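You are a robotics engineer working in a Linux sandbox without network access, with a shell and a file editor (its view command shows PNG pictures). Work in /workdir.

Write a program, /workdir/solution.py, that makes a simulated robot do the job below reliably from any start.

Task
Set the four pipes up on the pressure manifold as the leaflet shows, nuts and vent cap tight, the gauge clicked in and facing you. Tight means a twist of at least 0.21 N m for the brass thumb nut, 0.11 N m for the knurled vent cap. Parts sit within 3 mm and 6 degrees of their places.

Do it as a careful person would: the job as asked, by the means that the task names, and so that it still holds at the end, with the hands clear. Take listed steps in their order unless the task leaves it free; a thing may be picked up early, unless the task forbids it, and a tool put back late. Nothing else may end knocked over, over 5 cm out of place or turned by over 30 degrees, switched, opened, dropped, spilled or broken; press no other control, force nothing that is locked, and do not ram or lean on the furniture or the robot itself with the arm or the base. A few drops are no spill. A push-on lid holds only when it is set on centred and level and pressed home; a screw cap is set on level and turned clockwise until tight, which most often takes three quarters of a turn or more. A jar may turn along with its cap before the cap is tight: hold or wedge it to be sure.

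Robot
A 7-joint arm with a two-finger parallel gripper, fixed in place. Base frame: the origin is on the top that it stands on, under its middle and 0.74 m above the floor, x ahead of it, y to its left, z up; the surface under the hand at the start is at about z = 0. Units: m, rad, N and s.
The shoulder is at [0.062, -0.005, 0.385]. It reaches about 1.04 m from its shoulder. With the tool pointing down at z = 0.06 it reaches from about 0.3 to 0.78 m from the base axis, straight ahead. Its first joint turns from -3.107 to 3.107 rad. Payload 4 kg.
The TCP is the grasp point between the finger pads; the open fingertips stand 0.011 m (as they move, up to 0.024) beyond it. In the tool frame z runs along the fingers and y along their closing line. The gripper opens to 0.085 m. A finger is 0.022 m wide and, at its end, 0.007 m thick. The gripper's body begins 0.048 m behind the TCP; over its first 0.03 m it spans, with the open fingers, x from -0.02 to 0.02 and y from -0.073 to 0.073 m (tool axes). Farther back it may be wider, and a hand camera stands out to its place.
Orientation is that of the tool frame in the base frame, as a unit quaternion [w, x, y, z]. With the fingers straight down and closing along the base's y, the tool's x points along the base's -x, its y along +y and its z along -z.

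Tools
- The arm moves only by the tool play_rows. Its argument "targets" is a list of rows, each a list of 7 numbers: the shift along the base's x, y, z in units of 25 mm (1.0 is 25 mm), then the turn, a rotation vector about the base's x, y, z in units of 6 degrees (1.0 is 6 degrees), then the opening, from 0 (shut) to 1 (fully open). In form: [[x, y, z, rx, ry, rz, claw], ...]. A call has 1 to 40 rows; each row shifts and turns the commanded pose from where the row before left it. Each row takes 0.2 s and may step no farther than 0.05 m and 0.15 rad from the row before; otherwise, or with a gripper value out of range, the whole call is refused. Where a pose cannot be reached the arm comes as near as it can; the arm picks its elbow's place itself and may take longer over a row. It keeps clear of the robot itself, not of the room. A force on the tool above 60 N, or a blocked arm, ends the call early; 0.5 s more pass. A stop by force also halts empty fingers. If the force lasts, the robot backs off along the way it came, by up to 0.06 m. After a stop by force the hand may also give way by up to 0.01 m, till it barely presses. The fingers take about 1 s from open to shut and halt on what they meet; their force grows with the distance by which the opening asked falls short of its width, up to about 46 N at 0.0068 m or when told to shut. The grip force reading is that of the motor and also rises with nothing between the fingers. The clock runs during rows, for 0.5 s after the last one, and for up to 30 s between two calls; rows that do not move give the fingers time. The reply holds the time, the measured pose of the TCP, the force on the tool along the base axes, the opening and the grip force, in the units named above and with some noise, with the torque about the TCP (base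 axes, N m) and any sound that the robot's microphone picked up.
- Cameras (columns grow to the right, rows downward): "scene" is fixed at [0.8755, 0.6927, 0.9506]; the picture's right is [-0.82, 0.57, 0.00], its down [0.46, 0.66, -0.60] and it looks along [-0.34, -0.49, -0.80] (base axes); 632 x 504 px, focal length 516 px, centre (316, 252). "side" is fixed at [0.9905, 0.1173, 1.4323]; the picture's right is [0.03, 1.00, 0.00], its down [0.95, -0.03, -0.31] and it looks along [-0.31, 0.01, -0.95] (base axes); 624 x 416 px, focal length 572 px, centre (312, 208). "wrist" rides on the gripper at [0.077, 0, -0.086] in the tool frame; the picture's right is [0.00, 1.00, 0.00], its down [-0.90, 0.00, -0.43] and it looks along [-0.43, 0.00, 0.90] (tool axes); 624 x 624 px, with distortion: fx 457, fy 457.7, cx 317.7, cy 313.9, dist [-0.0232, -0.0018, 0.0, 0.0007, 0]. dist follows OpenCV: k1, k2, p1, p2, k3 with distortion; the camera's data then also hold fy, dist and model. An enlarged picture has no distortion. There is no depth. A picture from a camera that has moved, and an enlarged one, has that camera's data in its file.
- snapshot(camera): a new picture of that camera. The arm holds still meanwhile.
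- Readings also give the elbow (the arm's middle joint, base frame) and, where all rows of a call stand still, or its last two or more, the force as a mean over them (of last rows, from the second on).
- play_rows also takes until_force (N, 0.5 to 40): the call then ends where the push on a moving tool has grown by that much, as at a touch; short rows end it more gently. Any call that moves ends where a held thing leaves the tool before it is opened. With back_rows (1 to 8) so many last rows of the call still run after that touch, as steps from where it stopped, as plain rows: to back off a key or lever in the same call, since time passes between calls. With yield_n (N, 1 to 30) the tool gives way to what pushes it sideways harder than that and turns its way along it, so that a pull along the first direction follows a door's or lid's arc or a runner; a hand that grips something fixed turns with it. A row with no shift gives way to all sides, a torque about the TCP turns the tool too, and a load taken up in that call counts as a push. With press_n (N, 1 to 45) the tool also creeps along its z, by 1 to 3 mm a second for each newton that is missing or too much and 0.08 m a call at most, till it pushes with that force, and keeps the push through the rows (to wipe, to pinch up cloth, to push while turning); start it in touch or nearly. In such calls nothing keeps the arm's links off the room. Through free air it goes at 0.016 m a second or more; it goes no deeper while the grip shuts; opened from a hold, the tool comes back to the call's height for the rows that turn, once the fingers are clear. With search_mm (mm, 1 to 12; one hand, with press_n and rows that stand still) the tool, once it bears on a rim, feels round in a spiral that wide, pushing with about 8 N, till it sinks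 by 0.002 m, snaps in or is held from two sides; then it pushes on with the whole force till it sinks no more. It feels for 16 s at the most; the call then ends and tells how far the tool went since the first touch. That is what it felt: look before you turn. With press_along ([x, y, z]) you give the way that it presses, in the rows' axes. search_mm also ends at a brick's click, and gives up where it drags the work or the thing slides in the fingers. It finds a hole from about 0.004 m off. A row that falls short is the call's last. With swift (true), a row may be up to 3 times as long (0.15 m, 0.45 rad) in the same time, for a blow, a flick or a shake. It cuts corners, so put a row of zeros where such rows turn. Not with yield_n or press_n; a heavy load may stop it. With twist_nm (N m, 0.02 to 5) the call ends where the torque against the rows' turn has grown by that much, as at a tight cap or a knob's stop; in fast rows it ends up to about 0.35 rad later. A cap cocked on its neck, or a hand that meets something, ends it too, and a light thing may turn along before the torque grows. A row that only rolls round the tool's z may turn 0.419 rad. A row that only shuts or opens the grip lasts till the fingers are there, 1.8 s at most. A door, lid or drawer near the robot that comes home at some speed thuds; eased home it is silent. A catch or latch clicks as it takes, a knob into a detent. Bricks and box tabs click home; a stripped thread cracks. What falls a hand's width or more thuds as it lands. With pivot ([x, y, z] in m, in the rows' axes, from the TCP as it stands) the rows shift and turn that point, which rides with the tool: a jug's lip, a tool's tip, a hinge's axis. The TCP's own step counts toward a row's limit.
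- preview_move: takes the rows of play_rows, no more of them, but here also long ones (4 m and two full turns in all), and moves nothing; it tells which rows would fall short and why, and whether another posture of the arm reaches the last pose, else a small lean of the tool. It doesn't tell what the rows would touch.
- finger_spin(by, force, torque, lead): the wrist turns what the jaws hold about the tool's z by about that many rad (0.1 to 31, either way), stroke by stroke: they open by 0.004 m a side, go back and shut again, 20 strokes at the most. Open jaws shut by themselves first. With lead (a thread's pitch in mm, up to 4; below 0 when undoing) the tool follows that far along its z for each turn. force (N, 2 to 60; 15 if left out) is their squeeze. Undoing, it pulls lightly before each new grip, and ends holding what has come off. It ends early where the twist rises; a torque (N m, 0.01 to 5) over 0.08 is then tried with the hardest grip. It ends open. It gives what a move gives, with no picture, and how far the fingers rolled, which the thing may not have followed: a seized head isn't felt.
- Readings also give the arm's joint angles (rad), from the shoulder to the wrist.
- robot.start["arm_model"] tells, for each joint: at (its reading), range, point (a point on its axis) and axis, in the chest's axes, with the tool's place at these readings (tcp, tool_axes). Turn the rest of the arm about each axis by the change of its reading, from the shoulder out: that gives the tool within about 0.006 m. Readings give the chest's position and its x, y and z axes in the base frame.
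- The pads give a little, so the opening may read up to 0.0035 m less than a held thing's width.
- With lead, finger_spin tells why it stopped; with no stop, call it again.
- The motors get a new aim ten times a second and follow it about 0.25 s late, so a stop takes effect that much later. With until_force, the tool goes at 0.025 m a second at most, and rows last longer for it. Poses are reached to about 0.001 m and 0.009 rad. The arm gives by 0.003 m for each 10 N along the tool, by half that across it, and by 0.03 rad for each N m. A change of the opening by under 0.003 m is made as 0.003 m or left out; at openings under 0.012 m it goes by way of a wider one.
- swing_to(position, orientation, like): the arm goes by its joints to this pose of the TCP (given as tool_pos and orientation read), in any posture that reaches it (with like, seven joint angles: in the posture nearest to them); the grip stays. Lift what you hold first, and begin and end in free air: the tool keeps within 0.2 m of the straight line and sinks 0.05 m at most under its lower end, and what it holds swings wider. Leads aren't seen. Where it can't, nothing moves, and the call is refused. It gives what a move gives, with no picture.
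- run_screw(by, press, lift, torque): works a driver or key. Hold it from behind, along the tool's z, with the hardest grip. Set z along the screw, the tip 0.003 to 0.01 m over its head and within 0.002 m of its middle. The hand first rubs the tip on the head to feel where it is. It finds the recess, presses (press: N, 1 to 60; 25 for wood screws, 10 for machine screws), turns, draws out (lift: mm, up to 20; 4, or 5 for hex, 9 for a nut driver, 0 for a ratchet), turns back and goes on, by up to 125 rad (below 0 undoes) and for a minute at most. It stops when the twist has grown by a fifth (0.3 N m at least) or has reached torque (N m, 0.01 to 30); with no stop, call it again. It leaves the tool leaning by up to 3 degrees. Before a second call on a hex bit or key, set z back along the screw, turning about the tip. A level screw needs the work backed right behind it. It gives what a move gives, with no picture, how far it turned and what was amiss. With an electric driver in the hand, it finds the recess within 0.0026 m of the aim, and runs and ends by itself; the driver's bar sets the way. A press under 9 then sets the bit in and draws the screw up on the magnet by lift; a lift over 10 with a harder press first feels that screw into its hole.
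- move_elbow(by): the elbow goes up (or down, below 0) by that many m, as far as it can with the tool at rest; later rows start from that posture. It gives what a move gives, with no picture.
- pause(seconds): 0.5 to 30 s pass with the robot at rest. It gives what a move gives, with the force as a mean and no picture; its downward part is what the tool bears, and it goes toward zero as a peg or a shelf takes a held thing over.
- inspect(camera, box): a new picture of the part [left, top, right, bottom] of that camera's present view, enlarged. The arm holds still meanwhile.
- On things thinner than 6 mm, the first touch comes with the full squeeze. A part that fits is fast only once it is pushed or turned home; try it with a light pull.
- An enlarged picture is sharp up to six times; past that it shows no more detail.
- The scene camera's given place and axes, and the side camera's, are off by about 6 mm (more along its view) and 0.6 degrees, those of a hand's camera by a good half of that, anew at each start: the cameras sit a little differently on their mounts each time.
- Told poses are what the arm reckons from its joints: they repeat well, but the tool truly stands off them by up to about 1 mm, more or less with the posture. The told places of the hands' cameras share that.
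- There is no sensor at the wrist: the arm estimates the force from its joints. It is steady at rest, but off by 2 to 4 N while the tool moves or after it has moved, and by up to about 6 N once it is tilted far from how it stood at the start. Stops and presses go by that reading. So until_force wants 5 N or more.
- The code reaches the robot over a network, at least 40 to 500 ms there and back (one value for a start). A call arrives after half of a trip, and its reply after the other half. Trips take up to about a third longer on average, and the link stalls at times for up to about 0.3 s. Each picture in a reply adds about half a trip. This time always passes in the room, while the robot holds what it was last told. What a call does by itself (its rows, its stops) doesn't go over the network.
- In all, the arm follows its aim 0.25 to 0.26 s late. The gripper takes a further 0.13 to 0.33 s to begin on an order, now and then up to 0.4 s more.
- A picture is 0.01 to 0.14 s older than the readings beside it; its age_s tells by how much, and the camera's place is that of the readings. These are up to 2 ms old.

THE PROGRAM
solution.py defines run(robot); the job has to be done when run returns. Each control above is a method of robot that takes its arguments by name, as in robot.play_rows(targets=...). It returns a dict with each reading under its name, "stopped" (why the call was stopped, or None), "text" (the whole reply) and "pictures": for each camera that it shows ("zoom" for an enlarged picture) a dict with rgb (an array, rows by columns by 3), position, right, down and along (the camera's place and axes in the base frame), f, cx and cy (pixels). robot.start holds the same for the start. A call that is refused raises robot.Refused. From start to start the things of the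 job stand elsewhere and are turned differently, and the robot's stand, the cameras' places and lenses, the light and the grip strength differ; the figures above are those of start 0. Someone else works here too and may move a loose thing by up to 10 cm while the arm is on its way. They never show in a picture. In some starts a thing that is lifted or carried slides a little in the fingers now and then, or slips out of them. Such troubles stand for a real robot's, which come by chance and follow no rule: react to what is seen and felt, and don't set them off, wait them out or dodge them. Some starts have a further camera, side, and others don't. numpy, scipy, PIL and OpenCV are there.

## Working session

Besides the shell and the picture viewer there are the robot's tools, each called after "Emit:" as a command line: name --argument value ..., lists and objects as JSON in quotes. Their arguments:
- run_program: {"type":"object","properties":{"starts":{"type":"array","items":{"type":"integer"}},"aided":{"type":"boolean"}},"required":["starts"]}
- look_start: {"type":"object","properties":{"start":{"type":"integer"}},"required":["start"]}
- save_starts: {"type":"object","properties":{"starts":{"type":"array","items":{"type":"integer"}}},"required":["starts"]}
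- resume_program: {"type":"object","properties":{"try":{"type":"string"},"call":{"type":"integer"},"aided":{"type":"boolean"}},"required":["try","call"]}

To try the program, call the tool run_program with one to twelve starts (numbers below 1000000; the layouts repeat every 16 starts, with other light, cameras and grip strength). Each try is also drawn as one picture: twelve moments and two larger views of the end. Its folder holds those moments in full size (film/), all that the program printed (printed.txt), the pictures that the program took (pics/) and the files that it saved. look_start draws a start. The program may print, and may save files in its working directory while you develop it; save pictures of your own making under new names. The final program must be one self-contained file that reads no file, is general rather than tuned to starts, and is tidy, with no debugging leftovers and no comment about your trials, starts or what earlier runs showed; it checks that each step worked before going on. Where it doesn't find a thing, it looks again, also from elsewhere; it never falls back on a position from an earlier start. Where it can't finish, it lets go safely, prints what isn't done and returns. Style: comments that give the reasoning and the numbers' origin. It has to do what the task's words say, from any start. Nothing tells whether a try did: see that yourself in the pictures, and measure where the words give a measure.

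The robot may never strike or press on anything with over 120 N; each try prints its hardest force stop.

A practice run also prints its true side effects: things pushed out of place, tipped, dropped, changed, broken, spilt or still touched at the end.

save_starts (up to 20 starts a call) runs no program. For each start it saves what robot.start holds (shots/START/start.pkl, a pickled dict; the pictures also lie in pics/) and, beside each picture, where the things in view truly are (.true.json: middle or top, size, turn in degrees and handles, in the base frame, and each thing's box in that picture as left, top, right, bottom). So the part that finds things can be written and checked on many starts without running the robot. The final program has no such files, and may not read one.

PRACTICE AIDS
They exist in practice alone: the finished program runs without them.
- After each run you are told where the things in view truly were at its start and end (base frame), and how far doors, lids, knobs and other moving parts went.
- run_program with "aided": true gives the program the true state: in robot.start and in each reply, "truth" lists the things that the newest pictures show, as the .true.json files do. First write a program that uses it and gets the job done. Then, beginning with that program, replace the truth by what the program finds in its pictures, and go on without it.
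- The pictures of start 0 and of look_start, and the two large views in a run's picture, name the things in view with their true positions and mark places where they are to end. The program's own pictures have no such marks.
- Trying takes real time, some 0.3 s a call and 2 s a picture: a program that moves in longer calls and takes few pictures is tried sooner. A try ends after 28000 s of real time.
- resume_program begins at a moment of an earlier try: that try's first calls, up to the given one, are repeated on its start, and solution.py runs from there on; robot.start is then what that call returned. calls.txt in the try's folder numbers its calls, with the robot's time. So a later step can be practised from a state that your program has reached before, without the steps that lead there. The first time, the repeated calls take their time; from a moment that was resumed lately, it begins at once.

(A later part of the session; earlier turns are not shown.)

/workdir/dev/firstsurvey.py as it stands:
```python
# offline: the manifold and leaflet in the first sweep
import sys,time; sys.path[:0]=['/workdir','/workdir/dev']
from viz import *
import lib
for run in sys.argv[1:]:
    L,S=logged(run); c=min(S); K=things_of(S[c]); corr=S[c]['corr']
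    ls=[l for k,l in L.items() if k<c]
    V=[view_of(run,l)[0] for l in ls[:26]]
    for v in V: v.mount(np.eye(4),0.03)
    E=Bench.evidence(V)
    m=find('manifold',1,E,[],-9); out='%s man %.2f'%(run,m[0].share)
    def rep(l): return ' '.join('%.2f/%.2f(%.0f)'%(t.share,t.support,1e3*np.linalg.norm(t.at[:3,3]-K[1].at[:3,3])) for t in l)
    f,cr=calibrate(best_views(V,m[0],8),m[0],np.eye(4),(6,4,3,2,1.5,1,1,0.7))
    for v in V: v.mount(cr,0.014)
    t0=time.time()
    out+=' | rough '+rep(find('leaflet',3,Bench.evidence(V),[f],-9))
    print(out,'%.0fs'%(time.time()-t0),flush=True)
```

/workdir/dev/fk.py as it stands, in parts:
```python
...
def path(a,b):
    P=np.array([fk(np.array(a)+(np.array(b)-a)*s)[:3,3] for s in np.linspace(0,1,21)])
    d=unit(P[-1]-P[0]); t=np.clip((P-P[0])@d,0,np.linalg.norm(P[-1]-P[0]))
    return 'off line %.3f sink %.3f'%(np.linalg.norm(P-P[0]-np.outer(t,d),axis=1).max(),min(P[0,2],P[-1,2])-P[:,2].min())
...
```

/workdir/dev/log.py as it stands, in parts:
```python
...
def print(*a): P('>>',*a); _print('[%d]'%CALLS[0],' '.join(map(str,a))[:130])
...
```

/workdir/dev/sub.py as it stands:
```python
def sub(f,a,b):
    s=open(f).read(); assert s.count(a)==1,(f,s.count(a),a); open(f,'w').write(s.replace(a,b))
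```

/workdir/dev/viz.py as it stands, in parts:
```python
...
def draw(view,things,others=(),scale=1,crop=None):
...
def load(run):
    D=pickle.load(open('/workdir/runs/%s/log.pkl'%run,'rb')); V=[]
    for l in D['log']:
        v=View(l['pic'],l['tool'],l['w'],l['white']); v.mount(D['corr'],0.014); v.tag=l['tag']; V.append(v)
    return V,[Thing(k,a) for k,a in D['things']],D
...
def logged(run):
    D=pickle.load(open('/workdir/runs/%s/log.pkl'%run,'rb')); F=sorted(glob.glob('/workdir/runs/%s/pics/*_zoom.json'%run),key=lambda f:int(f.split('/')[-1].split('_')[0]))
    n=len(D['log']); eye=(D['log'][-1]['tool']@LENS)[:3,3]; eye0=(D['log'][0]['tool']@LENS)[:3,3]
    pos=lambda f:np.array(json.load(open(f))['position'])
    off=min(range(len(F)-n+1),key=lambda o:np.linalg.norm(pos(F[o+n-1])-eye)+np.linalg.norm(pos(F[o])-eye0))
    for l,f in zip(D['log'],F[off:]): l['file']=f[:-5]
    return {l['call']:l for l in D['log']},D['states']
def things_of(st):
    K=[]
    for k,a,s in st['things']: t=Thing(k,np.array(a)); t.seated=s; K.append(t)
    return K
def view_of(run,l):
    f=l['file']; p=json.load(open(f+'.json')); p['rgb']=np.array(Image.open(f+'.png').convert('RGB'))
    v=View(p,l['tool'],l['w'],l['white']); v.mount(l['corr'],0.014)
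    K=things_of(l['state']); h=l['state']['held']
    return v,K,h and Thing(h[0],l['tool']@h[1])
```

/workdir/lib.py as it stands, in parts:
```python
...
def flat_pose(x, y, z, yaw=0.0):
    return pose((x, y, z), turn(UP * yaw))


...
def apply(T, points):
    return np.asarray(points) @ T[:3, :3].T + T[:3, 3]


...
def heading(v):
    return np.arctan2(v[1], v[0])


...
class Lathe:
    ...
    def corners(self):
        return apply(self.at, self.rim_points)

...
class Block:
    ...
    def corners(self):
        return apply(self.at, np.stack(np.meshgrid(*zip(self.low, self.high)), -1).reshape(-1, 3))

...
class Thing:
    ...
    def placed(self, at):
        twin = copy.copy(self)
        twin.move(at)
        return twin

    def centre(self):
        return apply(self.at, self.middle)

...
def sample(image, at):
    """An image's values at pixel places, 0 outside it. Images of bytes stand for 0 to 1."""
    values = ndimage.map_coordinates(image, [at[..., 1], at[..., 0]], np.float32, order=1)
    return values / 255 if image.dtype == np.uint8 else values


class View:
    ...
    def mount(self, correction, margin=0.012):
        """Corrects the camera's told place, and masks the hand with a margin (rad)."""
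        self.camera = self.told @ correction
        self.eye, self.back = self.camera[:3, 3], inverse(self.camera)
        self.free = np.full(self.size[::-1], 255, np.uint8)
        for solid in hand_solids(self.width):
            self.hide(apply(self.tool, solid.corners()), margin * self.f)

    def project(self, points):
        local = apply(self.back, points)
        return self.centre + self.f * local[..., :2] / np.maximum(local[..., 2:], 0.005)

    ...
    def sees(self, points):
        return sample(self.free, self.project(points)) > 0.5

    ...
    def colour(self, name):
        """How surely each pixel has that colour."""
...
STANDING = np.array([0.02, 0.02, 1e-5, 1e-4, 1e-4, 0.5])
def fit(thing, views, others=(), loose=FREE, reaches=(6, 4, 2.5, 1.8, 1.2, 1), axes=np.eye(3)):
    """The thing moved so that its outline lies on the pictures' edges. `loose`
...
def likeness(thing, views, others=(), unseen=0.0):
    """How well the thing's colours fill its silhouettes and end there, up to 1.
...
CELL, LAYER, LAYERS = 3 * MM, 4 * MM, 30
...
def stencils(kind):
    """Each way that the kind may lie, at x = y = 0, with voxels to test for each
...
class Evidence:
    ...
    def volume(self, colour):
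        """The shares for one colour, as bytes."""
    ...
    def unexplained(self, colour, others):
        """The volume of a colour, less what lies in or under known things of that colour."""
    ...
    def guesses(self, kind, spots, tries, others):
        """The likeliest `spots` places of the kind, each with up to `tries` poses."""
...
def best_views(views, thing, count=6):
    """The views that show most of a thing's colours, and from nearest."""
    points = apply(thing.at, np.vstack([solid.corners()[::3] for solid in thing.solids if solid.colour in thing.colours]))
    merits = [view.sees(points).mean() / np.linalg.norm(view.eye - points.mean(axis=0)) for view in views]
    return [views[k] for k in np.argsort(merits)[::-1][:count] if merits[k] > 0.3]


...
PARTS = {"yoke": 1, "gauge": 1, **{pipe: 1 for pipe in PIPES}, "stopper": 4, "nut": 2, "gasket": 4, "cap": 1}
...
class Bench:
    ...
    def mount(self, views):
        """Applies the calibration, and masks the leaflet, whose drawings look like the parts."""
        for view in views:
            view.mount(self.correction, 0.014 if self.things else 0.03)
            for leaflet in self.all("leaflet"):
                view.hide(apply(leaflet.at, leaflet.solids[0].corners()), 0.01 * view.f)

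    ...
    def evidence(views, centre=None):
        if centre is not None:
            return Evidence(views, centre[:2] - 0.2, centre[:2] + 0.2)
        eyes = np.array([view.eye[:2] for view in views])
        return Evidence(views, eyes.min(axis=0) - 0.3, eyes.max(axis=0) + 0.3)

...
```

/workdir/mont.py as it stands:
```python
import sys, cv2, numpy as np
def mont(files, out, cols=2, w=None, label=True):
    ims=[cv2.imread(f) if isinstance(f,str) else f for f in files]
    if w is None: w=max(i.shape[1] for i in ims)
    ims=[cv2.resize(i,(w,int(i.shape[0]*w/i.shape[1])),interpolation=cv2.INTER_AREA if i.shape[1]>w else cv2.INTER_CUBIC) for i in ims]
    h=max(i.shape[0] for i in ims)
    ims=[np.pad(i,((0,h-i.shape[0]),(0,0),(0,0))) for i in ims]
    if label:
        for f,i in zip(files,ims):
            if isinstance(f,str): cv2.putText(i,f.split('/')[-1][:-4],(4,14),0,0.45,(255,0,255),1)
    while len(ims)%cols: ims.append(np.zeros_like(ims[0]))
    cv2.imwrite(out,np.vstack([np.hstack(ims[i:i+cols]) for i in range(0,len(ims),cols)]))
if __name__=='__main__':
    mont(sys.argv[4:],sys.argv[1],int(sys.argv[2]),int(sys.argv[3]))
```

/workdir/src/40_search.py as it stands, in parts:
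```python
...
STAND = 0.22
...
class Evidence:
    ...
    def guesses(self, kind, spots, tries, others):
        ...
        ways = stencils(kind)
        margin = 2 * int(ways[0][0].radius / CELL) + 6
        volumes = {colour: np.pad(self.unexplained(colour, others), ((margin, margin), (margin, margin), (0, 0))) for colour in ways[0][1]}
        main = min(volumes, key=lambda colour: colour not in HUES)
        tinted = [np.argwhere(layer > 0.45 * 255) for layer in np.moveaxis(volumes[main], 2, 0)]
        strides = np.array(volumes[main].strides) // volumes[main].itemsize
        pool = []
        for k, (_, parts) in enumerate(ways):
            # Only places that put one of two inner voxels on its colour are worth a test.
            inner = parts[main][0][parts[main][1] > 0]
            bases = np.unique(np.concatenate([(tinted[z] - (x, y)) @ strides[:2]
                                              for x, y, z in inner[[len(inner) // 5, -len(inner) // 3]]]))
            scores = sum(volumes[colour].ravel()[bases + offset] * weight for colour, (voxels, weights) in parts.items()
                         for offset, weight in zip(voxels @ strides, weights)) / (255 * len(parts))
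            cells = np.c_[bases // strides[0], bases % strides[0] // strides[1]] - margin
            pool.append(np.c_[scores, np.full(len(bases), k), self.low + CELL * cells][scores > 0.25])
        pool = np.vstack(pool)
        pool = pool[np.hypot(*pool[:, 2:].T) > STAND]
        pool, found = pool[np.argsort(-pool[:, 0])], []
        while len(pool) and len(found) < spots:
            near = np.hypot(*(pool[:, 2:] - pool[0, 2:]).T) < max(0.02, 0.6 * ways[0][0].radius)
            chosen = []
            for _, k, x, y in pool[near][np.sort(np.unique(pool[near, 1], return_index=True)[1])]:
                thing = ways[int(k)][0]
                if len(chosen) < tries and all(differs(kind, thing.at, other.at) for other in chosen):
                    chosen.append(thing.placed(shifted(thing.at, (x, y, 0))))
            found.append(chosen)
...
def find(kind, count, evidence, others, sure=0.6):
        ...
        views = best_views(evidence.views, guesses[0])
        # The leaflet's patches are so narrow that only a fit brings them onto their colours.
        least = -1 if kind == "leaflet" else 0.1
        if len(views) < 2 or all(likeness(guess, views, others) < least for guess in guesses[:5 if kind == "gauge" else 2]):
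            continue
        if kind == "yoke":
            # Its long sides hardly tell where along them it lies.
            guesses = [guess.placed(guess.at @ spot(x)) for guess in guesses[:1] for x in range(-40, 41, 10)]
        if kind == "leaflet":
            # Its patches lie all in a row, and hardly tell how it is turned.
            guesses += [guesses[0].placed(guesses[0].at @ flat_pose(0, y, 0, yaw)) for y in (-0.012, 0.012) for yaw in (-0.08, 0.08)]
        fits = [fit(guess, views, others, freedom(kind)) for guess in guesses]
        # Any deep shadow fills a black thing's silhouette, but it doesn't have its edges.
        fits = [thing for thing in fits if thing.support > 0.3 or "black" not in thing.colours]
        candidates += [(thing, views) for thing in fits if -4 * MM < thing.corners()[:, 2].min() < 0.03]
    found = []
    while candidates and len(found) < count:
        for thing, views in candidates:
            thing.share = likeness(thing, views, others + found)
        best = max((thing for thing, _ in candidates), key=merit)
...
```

```bash
cd /workdir; cat > /tmp/d.py <<'EOF'
import sys,time; sys.path[:0]=['/workdir','/workdir/dev']
from viz import *
import lib
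run='047_start73'
L,S=logged(run); c=min(S); K=things_of(S[c]); corr=S[c]['corr']
ls=[l for k,l in L.items() if k<c]
V=[view_of(run,l)[0] for l in ls[:26]]
for v in V: v.mount(corr,0.014)
E=Bench.evidence(V)
t=K[1]
for s in t.solids:
    if s.colour:
        p=apply(t.at,s.corners().mean(0)); i=np.round(np.r_[(p[:2]-E.low)/CELL,p[2]/LAYER]).astype(int)
        print(s.colour,i,E.volume(s.colour)[i[0]-1:i[0]+2,i[1]-1:i[1]+2,i[2]-1:i[2]+2].max(),E.count[tuple(i)]/4,[round(float(sample(v.colour(s.colour),v.project(p[None]))[0]),1) for v in V if v.sees(p[None])[0]])
G=E.guesses('leaflet',8,5,K[:1])
for g in G:
    vs=best_views(V,g[0])
    for x in g:
        f=fit(x,vs,K[:1],STANDING); f2=fit(x,vs,K[:1],STANDING,(12,9,6,4,2.5,1.8,1.2,1))
        print([((y.at[:2,3]*1e3).round().tolist(),np.degrees(heading(y.at[:3,0])).round(),round(likeness(y,vs,K[:1]),2)) for y in (x,f,f2)])
vs=[v for v in V if v.sees(apply(t.at,t.solids[2].corners().mean(0))[None])[0]]
cv2.imwrite('dbg/a.png',np.vstack([np.hstack([cv2.resize(draw(v,[t]),(400,400)) for v in (vs*2)[i:i+4]]) for i in (0,4)]))
EOF
python /tmp/d.py
```

```text
blue [173 378  17] 253 6.0 [1.0, 1.0, 1.0, 1.0, 1.0, 1.0]
blue [171 339  21] 255 5.0 [1.0, 1.0, 1.0, 1.0, 1.0]
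gold [174 362  17] 218 6.0 [0.8, 0.9, 0.5, 0.7, 0.7, 0.6]
gold [173 394  17] 221 4.0 [0.5, 0.7, 0.3, 0.1]
red [177 392  13] 254 4.0 [1.0, 1.0, 1.0, 1.0]
red [179 348  11] 249 7.0 [1.0, 1.0, 1.0, 1.0, 1.0, 1.0, 1.0]
[([238.0, 281.0], np.float64(-90.0), np.float64(-0.17)), ([236.0, 279.0], np.float64(-89.0), np.float64(-0.49)), ([236.0, 279.0], np.float64(-89.0), np.float64(-0.43))]
[([335.0, 4.0], np.float64(96.0), np.float64(-0.18)), ([319.0, 1.0], np.float64(91.0), np.float64(0.58)), ([319.0, 1.0], np.float64(91.0), np.float64(0.58))]
```

```bash
cd /workdir; cat > /tmp/d.py <<'EOF'
import sys,time; sys.path[:0]=['/workdir','/workdir/dev']
from viz import *
import lib
for run in ('047_start73','047_start72','044_start61','047_start78'):
  L,S=logged(run); c=min(S); K=things_of(S[c]); corr=S[c]['corr']
  ls=[l for k,l in L.items() if k<c]
  V=[view_of(run,l)[0] for l in ls[:26]]
  for v in V: v.mount(corr,0.014)
  E=Bench.evidence(V)
  t=K[1]
  ways=stencils('leaflet'); k=int(round(np.degrees(heading(t.at[:3,0]))/3))%120
  th,parts=ways[k]; cell=np.round((t.centre()[:2]-E.low)/CELL).astype(int)
  best=[]
  for dx in range(-3,4):
    for dy in range(-3,4):
      r={}
      for col,(vox,w) in parts.items():
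        v=E.unexplained(col,K[:1])[vox[:,0]+cell[0]+dx,vox[:,1]+cell[1]+dy,vox[:,2]]/255
        r[col]=((v*w)[w>0].sum().round(2),(v*w)[w<0].sum().round(2))
      best.append((sum(sum(x) for x in r.values())/3,dx,dy,r))
  print(run,max(best,key=lambda b:b[0]))
EOF
python /tmp/d.py
```

```text
047_start73 (np.float64(0.6866666666666666), 0, 1, {np.str_('blue'): (np.float64(0.79), np.float64(-0.04)), np.str_('gold'): (np.float64(0.52), np.float64(-0.0)), np.str_('red'): (np.float64(0.79), np.float64(-0.0))})
047_start72 (np.float64(0.43333333333333335), -1, 1, {np.str_('blue'): (np.float64(0.49), np.float64(-0.04)), np.str_('gold'): (np.float64(0.33), np.float64(-0.01)), np.str_('red'): (np.float64(0.55), np.float64(-0.02))})
044_start61 (np.float64(0.5166666666666667), 1, 1, {np.str_('blue'): (np.float64(0.69), np.float64(-0.03)), np.str_('gold'): (np.float64(0.36), np.float64(0.0)), np.str_('red'): (np.float64(0.53), np.float64(-0.0))})
047_start78 (np.float64(0.42), 0, 1, {np.str_('blue'): (np.float64(0.51), np.float64(-0.06)), np.str_('gold'): (np.float64(0.33), np.float64(-0.0)), np.str_('red'): (np.float64(0.52), np.float64(-0.04))})
```

```bash
cd /workdir; python - <<'EOF'
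import sys; sys.path[:0]=['dev']
from sub import sub
sub('src/40_search.py','''        if kind == "leaflet":
            # Its patches lie all in a row, and hardly tell how it is turned.
            guesses += [guesses[0].placed(guesses[0].at @ flat_pose(0, y, 0, yaw)) for y in (-0.012, 0.012) for yaw in (-0.08, 0.08)]
''','')
sub('src/40_search.py','''            # Only places that put one of two inner voxels on its colour are worth a test.
            inner = parts[main][0][parts[main][1] > 0]
            bases = np.unique(np.concatenate([(tinted[z] - (x, y)) @ strides[:2]
                                              for x, y, z in inner[[len(inner) // 5, -len(inner) // 3]]]))
''','''            # Only places that put one of a few inner voxels on its colour are worth a test. The leaflet's patches have gaps.
            inner = parts[main][0][parts[main][1] > 0]
            probes = inner[::len(inner) // 7] if kind == "leaflet" else inner[[len(inner) // 5, -len(inner) // 3]]
            bases = np.unique(np.concatenate([(tinted[z] - (x, y)) @ strides[:2] for x, y, z in probes]))
''')
EOF
python build.py; (python dev/firstsurvey.py $(ls runs | grep '^047') > /tmp/a1.txt 2>&1 &  python dev/firstsurvey.py $(ls runs | grep '^044') > /tmp/a2.txt 2>&1; wait); cat /tmp/a1.txt /tmp/a2.txt
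```

```text
047_start65 man 0.61 | rough 0.54/0.48(2) -0.85/0.20(293) 6s
047_start66 man 0.65 | rough 0.45/0.48(2) -0.17/0.20(291) 6s
047_start67 man 0.57 | rough 0.42/0.48(1) 6s
047_start69 man 0.62 | rough 0.59/0.47(2) 6s
047_start71 man 0.60 | rough 0.47/0.47(2) -0.88/0.22(292) 6s
047_start72 man 0.74 | rough 0.32/0.49(2) 6s
047_start73 man 0.73 | rough -0.26/0.21(292) 6s
047_start75 man 0.79 | rough 0.45/0.51(3) -0.96/0.20(293) 6s
047_start76 man 0.56 | rough 0.48/0.52(2) 6s
047_start77 man 0.74 | rough 0.52/0.49(1) -0.91/0.22(291) 6s
047_start78 man 0.75 | rough 0.71/0.53(1) 6s
047_start80 man 0.74 | rough 0.63/0.54(2) 6s
044_start50 man 0.59 | rough 0.37/0.47(1) 6s
044_start51 man 0.69 | rough 0.37/0.49(1) 6s
044_start52 man 0.67 | rough 0.47/0.51(3) 6s
044_start53 man 0.69 | rough 0.49/0.48(1) 6s
044_start54 man 0.61 | rough 0.48/0.47(1) 6s
044_start55 man 0.72 | rough 0.50/0.49(0) -0.83/0.19(295) 6s
044_start58 man 0.65 | rough 0.51/0.48(2) -0.73/0.25(293) 6s
044_start59 man 0.66 | rough 0.32/0.47(3) -0.89/0.20(294) 6s
044_start61 man 0.63 | rough 0.31/0.45(3) -0.87/0.18(293) 6s
044_start62 man 0.59 | rough 0.50/0.51(2) 6s
044_start63 man 0.69 | rough 0.63/0.52(2) 6s
044_start64 man 0.62 | rough 0.49/0.49(1) 6s
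```

```bash
cd /workdir; cat > /tmp/d.py <<'EOF'
import sys,time; sys.path[:0]=['/workdir','/workdir/dev']
from viz import *
import lib
for run in ('047_start73',):
  L,S=logged(run); c=min(S); K=things_of(S[c]); corr=S[c]['corr']
  ls=[l for k,l in L.items() if k<c]
  V=[view_of(run,l)[0] for l in ls[:26]]
  for v in V: v.mount(corr,0.014)
  E=Bench.evidence(V)
  t=K[1]; print(t.centre(), np.hypot(*t.centre()[:2]))
for r in sorted(glob.glob('runs/047*')+glob.glob('runs/044*')):
  D=pickle.load(open(r+'/log.pkl','rb')); K=things_of(D['states'][min(D['states'])]); print(r, np.hypot(*K[1].centre()[:2]).round(3), end=';')
EOF
python /tmp/d.py
```

```text
[ 0.21174014 -0.00138509  0.13521092] 0.21174467114657985
runs/044_start50 0.352;runs/044_start51 0.378;runs/044_start52 0.304;runs/044_start53 0.361;runs/044_start54 0.339;runs/044_start55 0.223;runs/044_start58 0.217;runs/044_start59 0.243;runs/044_start61 0.27;runs/044_start62 0.359;runs/044_start63 0.336;runs/044_start64 0.344;runs/047_start65 0.246;runs/047_start66 0.352;runs/047_start67 0.379;runs/047_start69 0.362;runs/047_start71 0.22;runs/047_start72 0.325;runs/047_start73 0.212;runs/047_start75 0.244;runs/047_start76 0.346;runs/047_start77 0.27;runs/047_start78 0.359;runs/047_start80 0.344;
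```

```bash
cd /workdir; python - <<'EOF'
import sys; sys.path[:0]=['dev']
from sub import sub
sub('src/40_search.py','''            # Only places that put one of a few inner voxels on its colour are worth a test. The leaflet's patches have gaps.
            inner = parts[main][0][parts[main][1] > 0]
            probes = inner[::len(inner) // 7] if kind == "leaflet" else inner[[len(inner) // 5, -len(inner) // 3]]
            bases = np.unique(np.concatenate([(tinted[z] - (x, y)) @ strides[:2] for x, y, z in probes]))
''','''            # Only places that put one of two inner voxels on its colour are worth a test.
            inner = parts[main][0][parts[main][1] > 0]
            bases = np.unique(np.concatenate([(tinted[z] - (x, y)) @ strides[:2]
                                              for x, y, z in inner[[len(inner) // 5, -len(inner) // 3]]]))
''')
sub('src/40_search.py','''        pool = pool[np.hypot(*pool[:, 2:].T) > STAND]
''','''        pool = pool[np.hypot(*pool[:, 2:].T) > STAND * (kind in PARTS)]
''')
EOF
python build.py; (python dev/firstsurvey.py $(ls runs | grep '^047') > /tmp/a1.txt 2>&1 &  python dev/firstsurvey.py $(ls runs | grep '^044') > /tmp/a2.txt 2>&1; wait); cat /tmp/a1.txt /tmp/a2.txt | cut -c1-70
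```

```text
047_start65 man 0.61 | rough 0.54/0.48(2) -0.85/0.20(293) 7s
047_start66 man 0.65 | rough 0.45/0.48(2) 6s
047_start67 man 0.57 | rough 0.42/0.48(1) 6s
047_start69 man 0.62 | rough 0.59/0.47(2) 6s
047_start71 man 0.60 | rough 0.44/0.46(2) -0.88/0.22(292) 6s
047_start72 man 0.74 | rough 0.32/0.49(2) 6s
047_start73 man 0.73 | rough 0.60/0.48(2) -0.60/0.21(292) 6s
047_start75 man 0.79 | rough 0.45/0.51(3) -0.96/0.20(293) 6s
047_start76 man 0.56 | rough 0.48/0.52(2) 6s
047_start77 man 0.74 | rough 0.52/0.49(1) -0.91/0.22(291) 6s
047_start78 man 0.75 | rough 0.71/0.53(1) 6s
047_start80 man 0.74 | rough 0.63/0.54(2) 6s
044_start50 man 0.59 | rough 0.37/0.47(1) 6s
044_start51 man 0.69 | rough 0.37/0.49(1) 6s
044_start52 man 0.67 | rough 0.47/0.51(3) 6s
044_start53 man 0.69 | rough 0.49/0.48(1) 6s
044_start54 man 0.61 | rough 0.48/0.47(1) 6s
044_start55 man 0.72 | rough 0.42/0.49(1) -0.83/0.19(295) 6s
044_start58 man 0.65 | rough 0.51/0.48(2) -0.73/0.25(293) 6s
044_start59 man 0.66 | rough 0.32/0.47(3) -0.89/0.20(294) 6s
044_start61 man 0.63 | rough 0.31/0.45(3) -0.87/0.18(293) 6s
044_start62 man 0.59 | rough 0.50/0.51(2) 6s
044_start63 man 0.69 | rough 0.63/0.52(2) 6s
044_start64 man 0.62 | rough 0.49/0.49(1) 6s
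```

```bash
cd /workdir; sed -n '/== gasket on port 2/,$p' runs/047_start71/dev.txt | head -70; cat src/45_room.py; grep -c "pushed, opening \(50\|41\)" runs/04[4-7]*/dev.txt | grep -v ":0"
```

```text
[242 395s] == gasket on port 2 (real 660 cpu 56 rss 334)
[251 406s] examined gasket [465.9, -188.7, 22.3] tilt 0.2 err [-0.1, -0.7, 0.3] tilt 0
[260 437s]   TRUTH new place flat gasket [527.0, -198.0, 22.0] tilt 0
[260 437s]   TRUTH new place brass stopper [530.0, -273.0, 28.0] tilt 0
[260 437s]   TRUTH new place brass stopper [459.0, -292.0, 28.0] tilt 0
[261 438s]   pushed, opening 52.0
[272 450s]   track gasket tray [-5.7, -11.0] 2.47 sup 0.65
[272 450s] examined gasket [438.7, -201.8, 19.4] tilt 33.2 err [-0.3, -0.8, 0.4] tilt 33
[272 450s]   plan gasket lean 10 gap 2.5 > lean 30 goal
[283 470s]   in hand gasket w 4.8 moved [3.5, 1.7, -4.2] [0.2, 0.2, -0.1] sup 0.72
[287 479s]   in hand gasket w 4.8 moved [-0.0, -0.4, 0.0] [0.1, -0.6, -0.0] sup 0.79
[288 479s]   track manifold [-0.8, -1.0] -0.06 sup 0.56
[297 492s]   hanging [1.0, 15.4] tilt 37.2 err [0.9, -0.7, 1.8] tilt 38
[306 515s]   pushed, opening 50.0
[307 515s]   hanging [2.0, 14.4] tilt 37.6 err [-0.2, -0.7, 0.7] tilt 38
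[318 536s]   pushed, opening 50.0
[319 536s]   hanging [2.0, 14.7] tilt 37.7 err [-0.2, -0.7, 1.0] tilt 38
[330 558s]   pushed, opening 50.0
[331 558s]   hanging [1.9, 13.9] tilt 37.4 err [-0.1, -0.6, 0.2] tilt 38
[342 579s]   pushed, opening 50.0
[343 579s]   hanging [2.0, 14.5] tilt 37.5 err [-0.2, -0.6, 0.9] tilt 38
[351 596s]   pushed, opening 50.0
[352 596s] >> gasket on port 3: the gasket isn't round its port; trying again.
[352 596s] RECOVER held None w 50.0 tool [466.0, 73.0, 90.0]
[359 608s]   track manifold [0.6, 0.9] 0.04 sup 0.58
[359 608s] reviewed; undone ['gasket on port 3']
[367 617s]   track manifold [0.3, -0.1] -0.01 sup 0.66
[376 630s]   track manifold [-0.2, -0.1] 0.0 sup 0.64
[376 630s] examined gasket [449.9, 72.1, 39.5] tilt 88.5 err [-0.1, -0.9, 0.5] tilt 90
[376 630s]   plan gasket None
[376 630s] >> gasket on port 3: there is no room to grip the gasket; trying again.
[376 630s] RECOVER held None w 84.8 tool [465.0, 99.0, 179.0]
[383 642s]   track manifold [-0.1, 0.1] -0.01 sup 0.54
[383 642s] reviewed; undone ['gasket on port 3']
[391 652s]   track manifold [0.2, 0.1] 0.03 sup 0.64
[400 664s]   track manifold [0.1, -0.2] -0.0 sup 0.64
[400 664s] examined gasket [450.1, 72.2, 39.5] tilt 88.4 err [0.1, -0.8, 0.5] tilt 90
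[400 664s]   plan gasket None
[400 664s] >> gasket on port 3: there is no room to grip the gasket; trying again.
[400 664s] RECOVER held None w 84.8 tool [466.0, 99.0, 179.0]
[408 678s]   track manifold [-0.2, 0.1] 0.02 sup 0.54
[408 678s] reviewed; undone ['gasket on port 3']
[416 688s]   track manifold [0.1, 0.0] -0.01 sup 0.64
[425 701s]   track manifold [0.1, -0.0] -0.01 sup 0.64
[425 701s] examined gasket [450.1, 72.2, 39.2] tilt 88.5 err [0.1, -0.8, 0.2] tilt 90
[425 701s]   plan gasket None
[425 701s] >> gasket on port 3: there is no room to grip the gasket; trying again.
[425 701s] RECOVER held None w 84.8 tool [465.0, 100.0, 179.0]
[433 714s]   track manifold [-0.2, -0.1] 0.0 sup 0.54
[433 714s] reviewed; undone ['gasket on port 3']
[441 724s]   track manifold [0.3, 0.1] 0.01 sup 0.63
[450 736s]   track manifold [-0.1, -0.2] -0.02 sup 0.64
[450 736s] examined gasket [449.9, 72.1, 39.1] tilt 88.3 err [-0.1, -0.9, 0.1] tilt 90
[450 736s]   plan gasket None
[450 736s] >> gasket on port 3: there is no room to grip the gasket; trying again.
[450 736s] RECOVER held None w 84.8 tool [466.0, 99.0, 179.0]
[458 750s]   track manifold [-0.3, 0.3] 0.0 sup 0.54
[458 750s] reviewed; undone ['gasket on port 3']
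[466 760s]   track manifold [0.1, -0.0] 0.03 sup 0.64
[475 772s]   track manifold [-0.0, -0.2] -0.03 sup 0.64
[475 772s] examined gasket [449.9, 72.0, 39.4] tilt 88.3 err [-0.1, -1.0, 0.4] tilt 90
[475 772s]   plan gasket None
[475 772s] >> gasket on port 3: there is no room to grip the gasket; trying again.
[475 772s] RECOVER held None w 84.8 tool [465.0, 100.0, 178.0]
[483 785s]   track manifold [-0.1, 0.0] 0.0 sup 0.55
[483 785s] reviewed; undone ['gasket on port 3']
[491 796s]   track manifold [0.2, 0.1] 0.03 sup 0.64
[500 809s]   track manifold [0.1, -0.1] -0.04 sup 0.64
[500 809s] examined gasket [450.0, 72.1, 39.5] tilt 88.3 err [0.0, -0.9, 0.5] tilt 90
[500 809s]   plan gasket None
# ---------------------------------------------------------------------------
# Room for the hand
# ---------------------------------------------------------------------------

def widened(heights, cells):
    return cv2.dilate(heights, cv2.getStructuringElement(cv2.MORPH_ELLIPSE, (2 * int(round(cells)) + 1,) * 2))


class Terrain:
    """A height map of the things round a place, or without one a coarse map of
    the whole table. The hand comes and goes straight up and down, so a pose
    that is over the map has a free way too."""

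    MARGINS = np.array([20, 12, 8, 6, 4, 3, 2, 1, 0]) * MM

    def __init__(self, things, centre=None):
        half, self.step = (1.1, 4 * MM) if centre is None else (0.36, MM)
        centre = np.zeros(2) if centre is None else centre[:2]
        self.things, self.size = things, int(2 * half / self.step)
        self.low = np.round((centre - half) / self.step) * self.step
        heights = np.zeros(self.size ** 2, np.float32)
        for thing in things:
            if np.abs(thing.centre()[:2] - centre).max() < half + thing.radius:
                xy, top, _ = thing.columns(self.step)
                np.maximum.at(heights, self.cells(xy), top)
        self.heights = heights.reshape(self.size, self.size)
        self.heights[[0, -1]] = self.heights[:, [0, -1]] = 0
        self.maps = {}

    def cells(self, points):
        cells = np.clip(np.round((points[..., :2] - self.low) / self.step).astype(int), 0, self.size - 1)
        return cells[..., 0] * self.size + cells[..., 1]

    def under(self, points, margin=0.0):
        """The greatest height within a margin of each point."""
        if margin not in self.maps:
            self.maps[margin] = widened(self.heights, margin / self.step).ravel()
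        return self.maps[margin][self.cells(points)]

    def room(self, tools, opening):
        """The widest margin that the hand keeps at each tool pose; below 0 where it touches."""
        points = hand_points(round(opening, 3))
        # The fingertips' places are known best, so they may pass closest over things.
        sag = 0.7 * MM + 4 * MM * ramp(tip(opening) - points[:, 2], 0.01, 0.045)
        room = np.full(len(tools), self.MARGINS[0])
        for first in range(0, len(tools), 50):
            some = tools[first:first + 50]
            world = (points @ some[:, :3, :3].transpose(0, 2, 1) + some[:, None, :3, 3] - np.outer(sag, UP)).reshape(-1, 3)
            which = first + np.repeat(np.arange(len(some)), len(points))
            for margin, less in zip(self.MARGINS, np.r_[self.MARGINS[1:], -MM]):
                low = world[:, 2] < self.under(world, margin)
                which, world = which[low], world[low]
                room[which] = less
        return room

    def cramp(self, tools, opening):
        """A cost for having little room."""
        room = self.room(tools, opening)
        return np.where(room < 0, np.inf, np.interp(room / MM, (0, 2, 4, 8, 20), (1.5, 0.6, 0.3, 0.1, 0)))

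    def table(self):
        return self if self.step > MM else Terrain(self.things)

    def strain(self, tools):
        """A cost for the arm's posture; without end where its limbs, 0.1 m thick, would touch something."""
        wrist, elbow, cost = posture(tools)
        limbs = np.concatenate([np.linspace(end, elbow, 7) for end in (wrist, SHOULDER + 0 * wrist)])
        return np.where((limbs[..., 2] - 0.065 > self.table.under(limbs, 0.05)).all(axis=0), cost, np.inf)

    def shortfall(self, tool, points, floor):
        """How far the tool has to rise for the points to pass well over everything, and over `floor`."""
        world = apply(tool, points)
        return (np.maximum(self.under(world, 0.02) + 0.025, floor) - world[:, 2]).max()
runs/044_start61/dev.txt:1
runs/047_start71/dev.txt:5
```

```bash
cd /workdir; cat dev/moves.py dev/see2.py dev/t_flick.py dev/t_step.py dev/t_all.py; python dev/moves.py 047_start71 296 308;  python dev/moves.py 047_start71 343 352; python dev/see2.py 3 440 047_71:297 047_71:301 047_71:307 047_71:343 047_71:346 047_71:352
```

```text
import sys; sys.path[:0]=['/workdir','/workdir/dev']
from viz import *
D=pickle.load(open('/workdir/runs/%s/log.pkl'%sys.argv[1],'rb'))
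for m in D['moves']:
    if int(sys.argv[2])<=m[0]<=int(sys.argv[3]) and m[1]!='inspect':
        p=to_polar(m[2]); print(m[0],m[1][:7],np.round(m[2][:3,3]*1e3,1).tolist(),'lean %.2f %.2f roll %.2f'%tuple(p[3:]),'w %.1f'%(m[3]*1e3),'F',np.round(m[4],1).tolist(),'q' ,np.round(m[6],2).tolist() if len(sys.argv)>4 else '',*m[7].values(),'n',m[8])
# see2.py cols width RUN:call ... : logged pictures of several runs with the outlines known at the time
import sys; sys.path[:0]=['/workdir','/workdir/dev']
from viz import *
ims=[]; C={}
for a in sys.argv[3:]:
    run,c=a.split(':'); run=run.replace('_','_start'); L=C.setdefault(run,None) or logged(run)[0]; C[run]=L
    c=min(L,key=lambda k:abs(k-int(c))); v,K,h=view_of(run,L[c]); K=[t for t in K if t.kind!='leaflet']+([h] if h else [])
    im=draw(v,[t for t in K if v.sees(t.corners()).any()],K); cv2.putText(im,'%s:%d'%(a.split(':')[0],c),(8,28),0,0.9,(0,255,255),2); ims.append(im)
mont(ims,'/workdir/dbg/a.png',int(sys.argv[1]),int(sys.argv[2]))
def run(robot):
    b=begin(robot); prepare(b); arm=b.arm; done=[]
    def riders(): return [np.array(x['centre']) for x in TRUTH['now'] if x['centre'][2]>0.021 and 'manifold' not in x['name']]
    push=Job.push
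    def push2(b,g,p):
        old=riders(); c=g.centre(); push(b,g,p); new=riders()
        s=max([min(np.linalg.norm(o-n) for n in new) for o in old if 0.03<np.linalg.norm(o-c)<0.2] or [0])
        x=min((x for x in TRUTH['now'] if 'gasket' in x['name']),key=lambda x:np.linalg.norm(x['centre']-g.centre()))
        P('FLICK shift %.0f tilt %s z %.0f'%(s*1e3,x['tilt'],x['centre'][2]*1e3))
    Job.push=push2
    try:
        for n in range(4):
            g=min((x for x in b.all('gasket') if x not in done),key=lambda x:x.centre()[0]); done.append(g)
            b.examine(g)
            if flicks(g,b.without(g)): b.flick(g)
    except Trouble as e: print('GIVING UP',e)
    finally: save()
def tr(name,near):
    tt=[x for x in TRUTH['now'] if name in x['name']]
    return min(tt,key=lambda x:np.linalg.norm(x['centre']-near)) if tt else None
def run(robot):
    b=begin(robot); prepare(b); arm=b.arm
    try:
        for n in range(3):
            g=[x for x in b.all('gasket') if on_peg(x) and not x.seated and not bears(b.one('manifold'),x)]
            g=b.choose('gasket') if n==0 else g[0]
            b.examine(g); push=flicks(g,b.without(g))[0]; centre=g.centre()
            b.travel(raised(push.tools[0],0.035),push.opening); arm.settle(raised(push.tools[0],0.035),MM); b.look_again(g)
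            start,pressed,lifted,end=shifted(push.tools,g.centre()-centre); fw=unit((end-lifted)[:3,3]); sd=np.cross(UP,fw)
            arm.line(start,0.004,until_force=BUMP); arm.settle(start,0.4*MM)
            c0=np.array(tr('gasket',centre)['centre']); s0=np.array(tr('stopper',centre)['centre']); c=c0
            P('gasket',mm(c0),'dir',dg(heading(fw),0),'zerr',mm(g.centre()[2]-c0[2]))
            for p in blend(start,pressed,2*MM)+blend(pressed,lifted,3*MM)+blend(lifted,end,3*MM):
                arm.line(p,MM if p[2,3]<lifted[2,3]-1e-4 else 3*MM)
                x=tr('gasket',c); c=np.array(x['centre']); s=np.array(tr('stopper',s0)['centre'])-s0
                padx=(arm.tool-start)[:3,3]@fw-0.002; padz=(arm.tool-start)[2,3]+start[2,3]-tip(0.052)
                P('pad %.1f z %.1f ring %.1f %.1f z %.1f tilt %s tray %.1f %.1f F %.1f %.1f %.1f'%(padx*1e3,padz*1e3,(c-c0)@fw*1e3,(c-c0)@sd*1e3,c[2]*1e3,x['tilt'],s@fw*1e3,s@sd*1e3,arm.force@fw,arm.force@sd,arm.force[2]))
            arm.line(raised(end,0.03)); g.move(push.landing); b.examine(g)
    except Trouble as e: print('GIVING UP',e)
    finally: save()
def run(robot):
    b=begin(robot)
    try:
        prepare(b); b.work(); verdict(b); print('DONE')
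    except Trouble as e: print('GIVING UP',e)
    finally: save()
    b.withdraw()
296 play_ro [466.6, 60.1, 108.9] lean -0.02 0.52 roll 0.03 w 20.0 F [-0.6, -1.8, -0.8] q  n 6
298 preview [466.6, 60.1, 108.9] lean -0.02 0.52 roll 0.03 w 20.0 F [-0.6, -1.8, -0.8] q  n 24
299 play_ro [467.9, 73.3, 144.7] lean -0.01 0.01 roll -1.75 w 50.0 F [0.0, 0.1, -1.5] q  n 23
300 play_ro [468.4, 73.5, 79.6] lean 0.00 -0.01 roll -1.75 w 50.0 F [-1.0, -0.3, -1.2] q  12 n 3
302 play_ro [467.2, 74.0, 43.7] lean 0.00 -0.01 roll -1.76 w 50.0 F [0.5, 1.0, 1.5] q  12 n 9
303 play_ro [468.1, 73.1, 44.9] lean -0.00 0.00 roll -1.75 w 50.0 F [-0.1, -1.4, -0.3] q  n 3
304 play_ro [466.9, 73.2, 44.7] lean -0.00 0.00 roll -1.75 w 50.0 F [0.9, 0.3, 0.0] q  n 3
305 play_ro [464.5, 73.4, 60.8] lean -0.00 0.00 roll -1.76 w 50.0 F [-1.3, -2.2, -1.0] q  n 25
306 play_ro [464.4, 73.1, 90.8] lean -0.00 -0.00 roll -1.76 w 50.0 F [-0.7, -1.4, -0.7] q  n 1
308 preview [464.4, 73.1, 90.8] lean -0.00 -0.00 roll -1.76 w 50.0 F [-0.7, -1.4, -0.7] q  n 6
344 preview [465.8, 73.3, 91.2] lean 0.00 -0.01 roll -1.77 w 50.0 F [0.5, 0.1, -1.7] q  n 6
345 play_ro [466.9, 73.9, 140.5] lean 0.00 -0.00 roll -1.77 w 50.0 F [-0.3, 0.1, -0.3] q  n 5
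346 play_ro [468.8, 73.2, 79.2] lean -0.00 0.01 roll -1.76 w 50.0 F [1.3, -0.5, -0.2] q  12 n 3
348 play_ro [468.2, 73.3, 44.3] lean -0.00 0.01 roll -1.76 w 50.0 F [-0.4, 0.5, -0.5] q  12 n 9
349 play_ro [468.5, 73.4, 44.7] lean 0.00 -0.00 roll -1.76 w 50.0 F [0.2, 0.4, -1.5] q  n 2
350 play_ro [467.1, 73.6, 61.0] lean 0.00 -0.00 roll -1.76 w 50.0 F [0.1, -0.4, -0.6] q  n 25
351 play_ro [466.1, 73.3, 90.3] lean 0.00 -0.00 roll -1.76 w 50.0 F [-0.5, -0.5, -0.8] q  n 1
```

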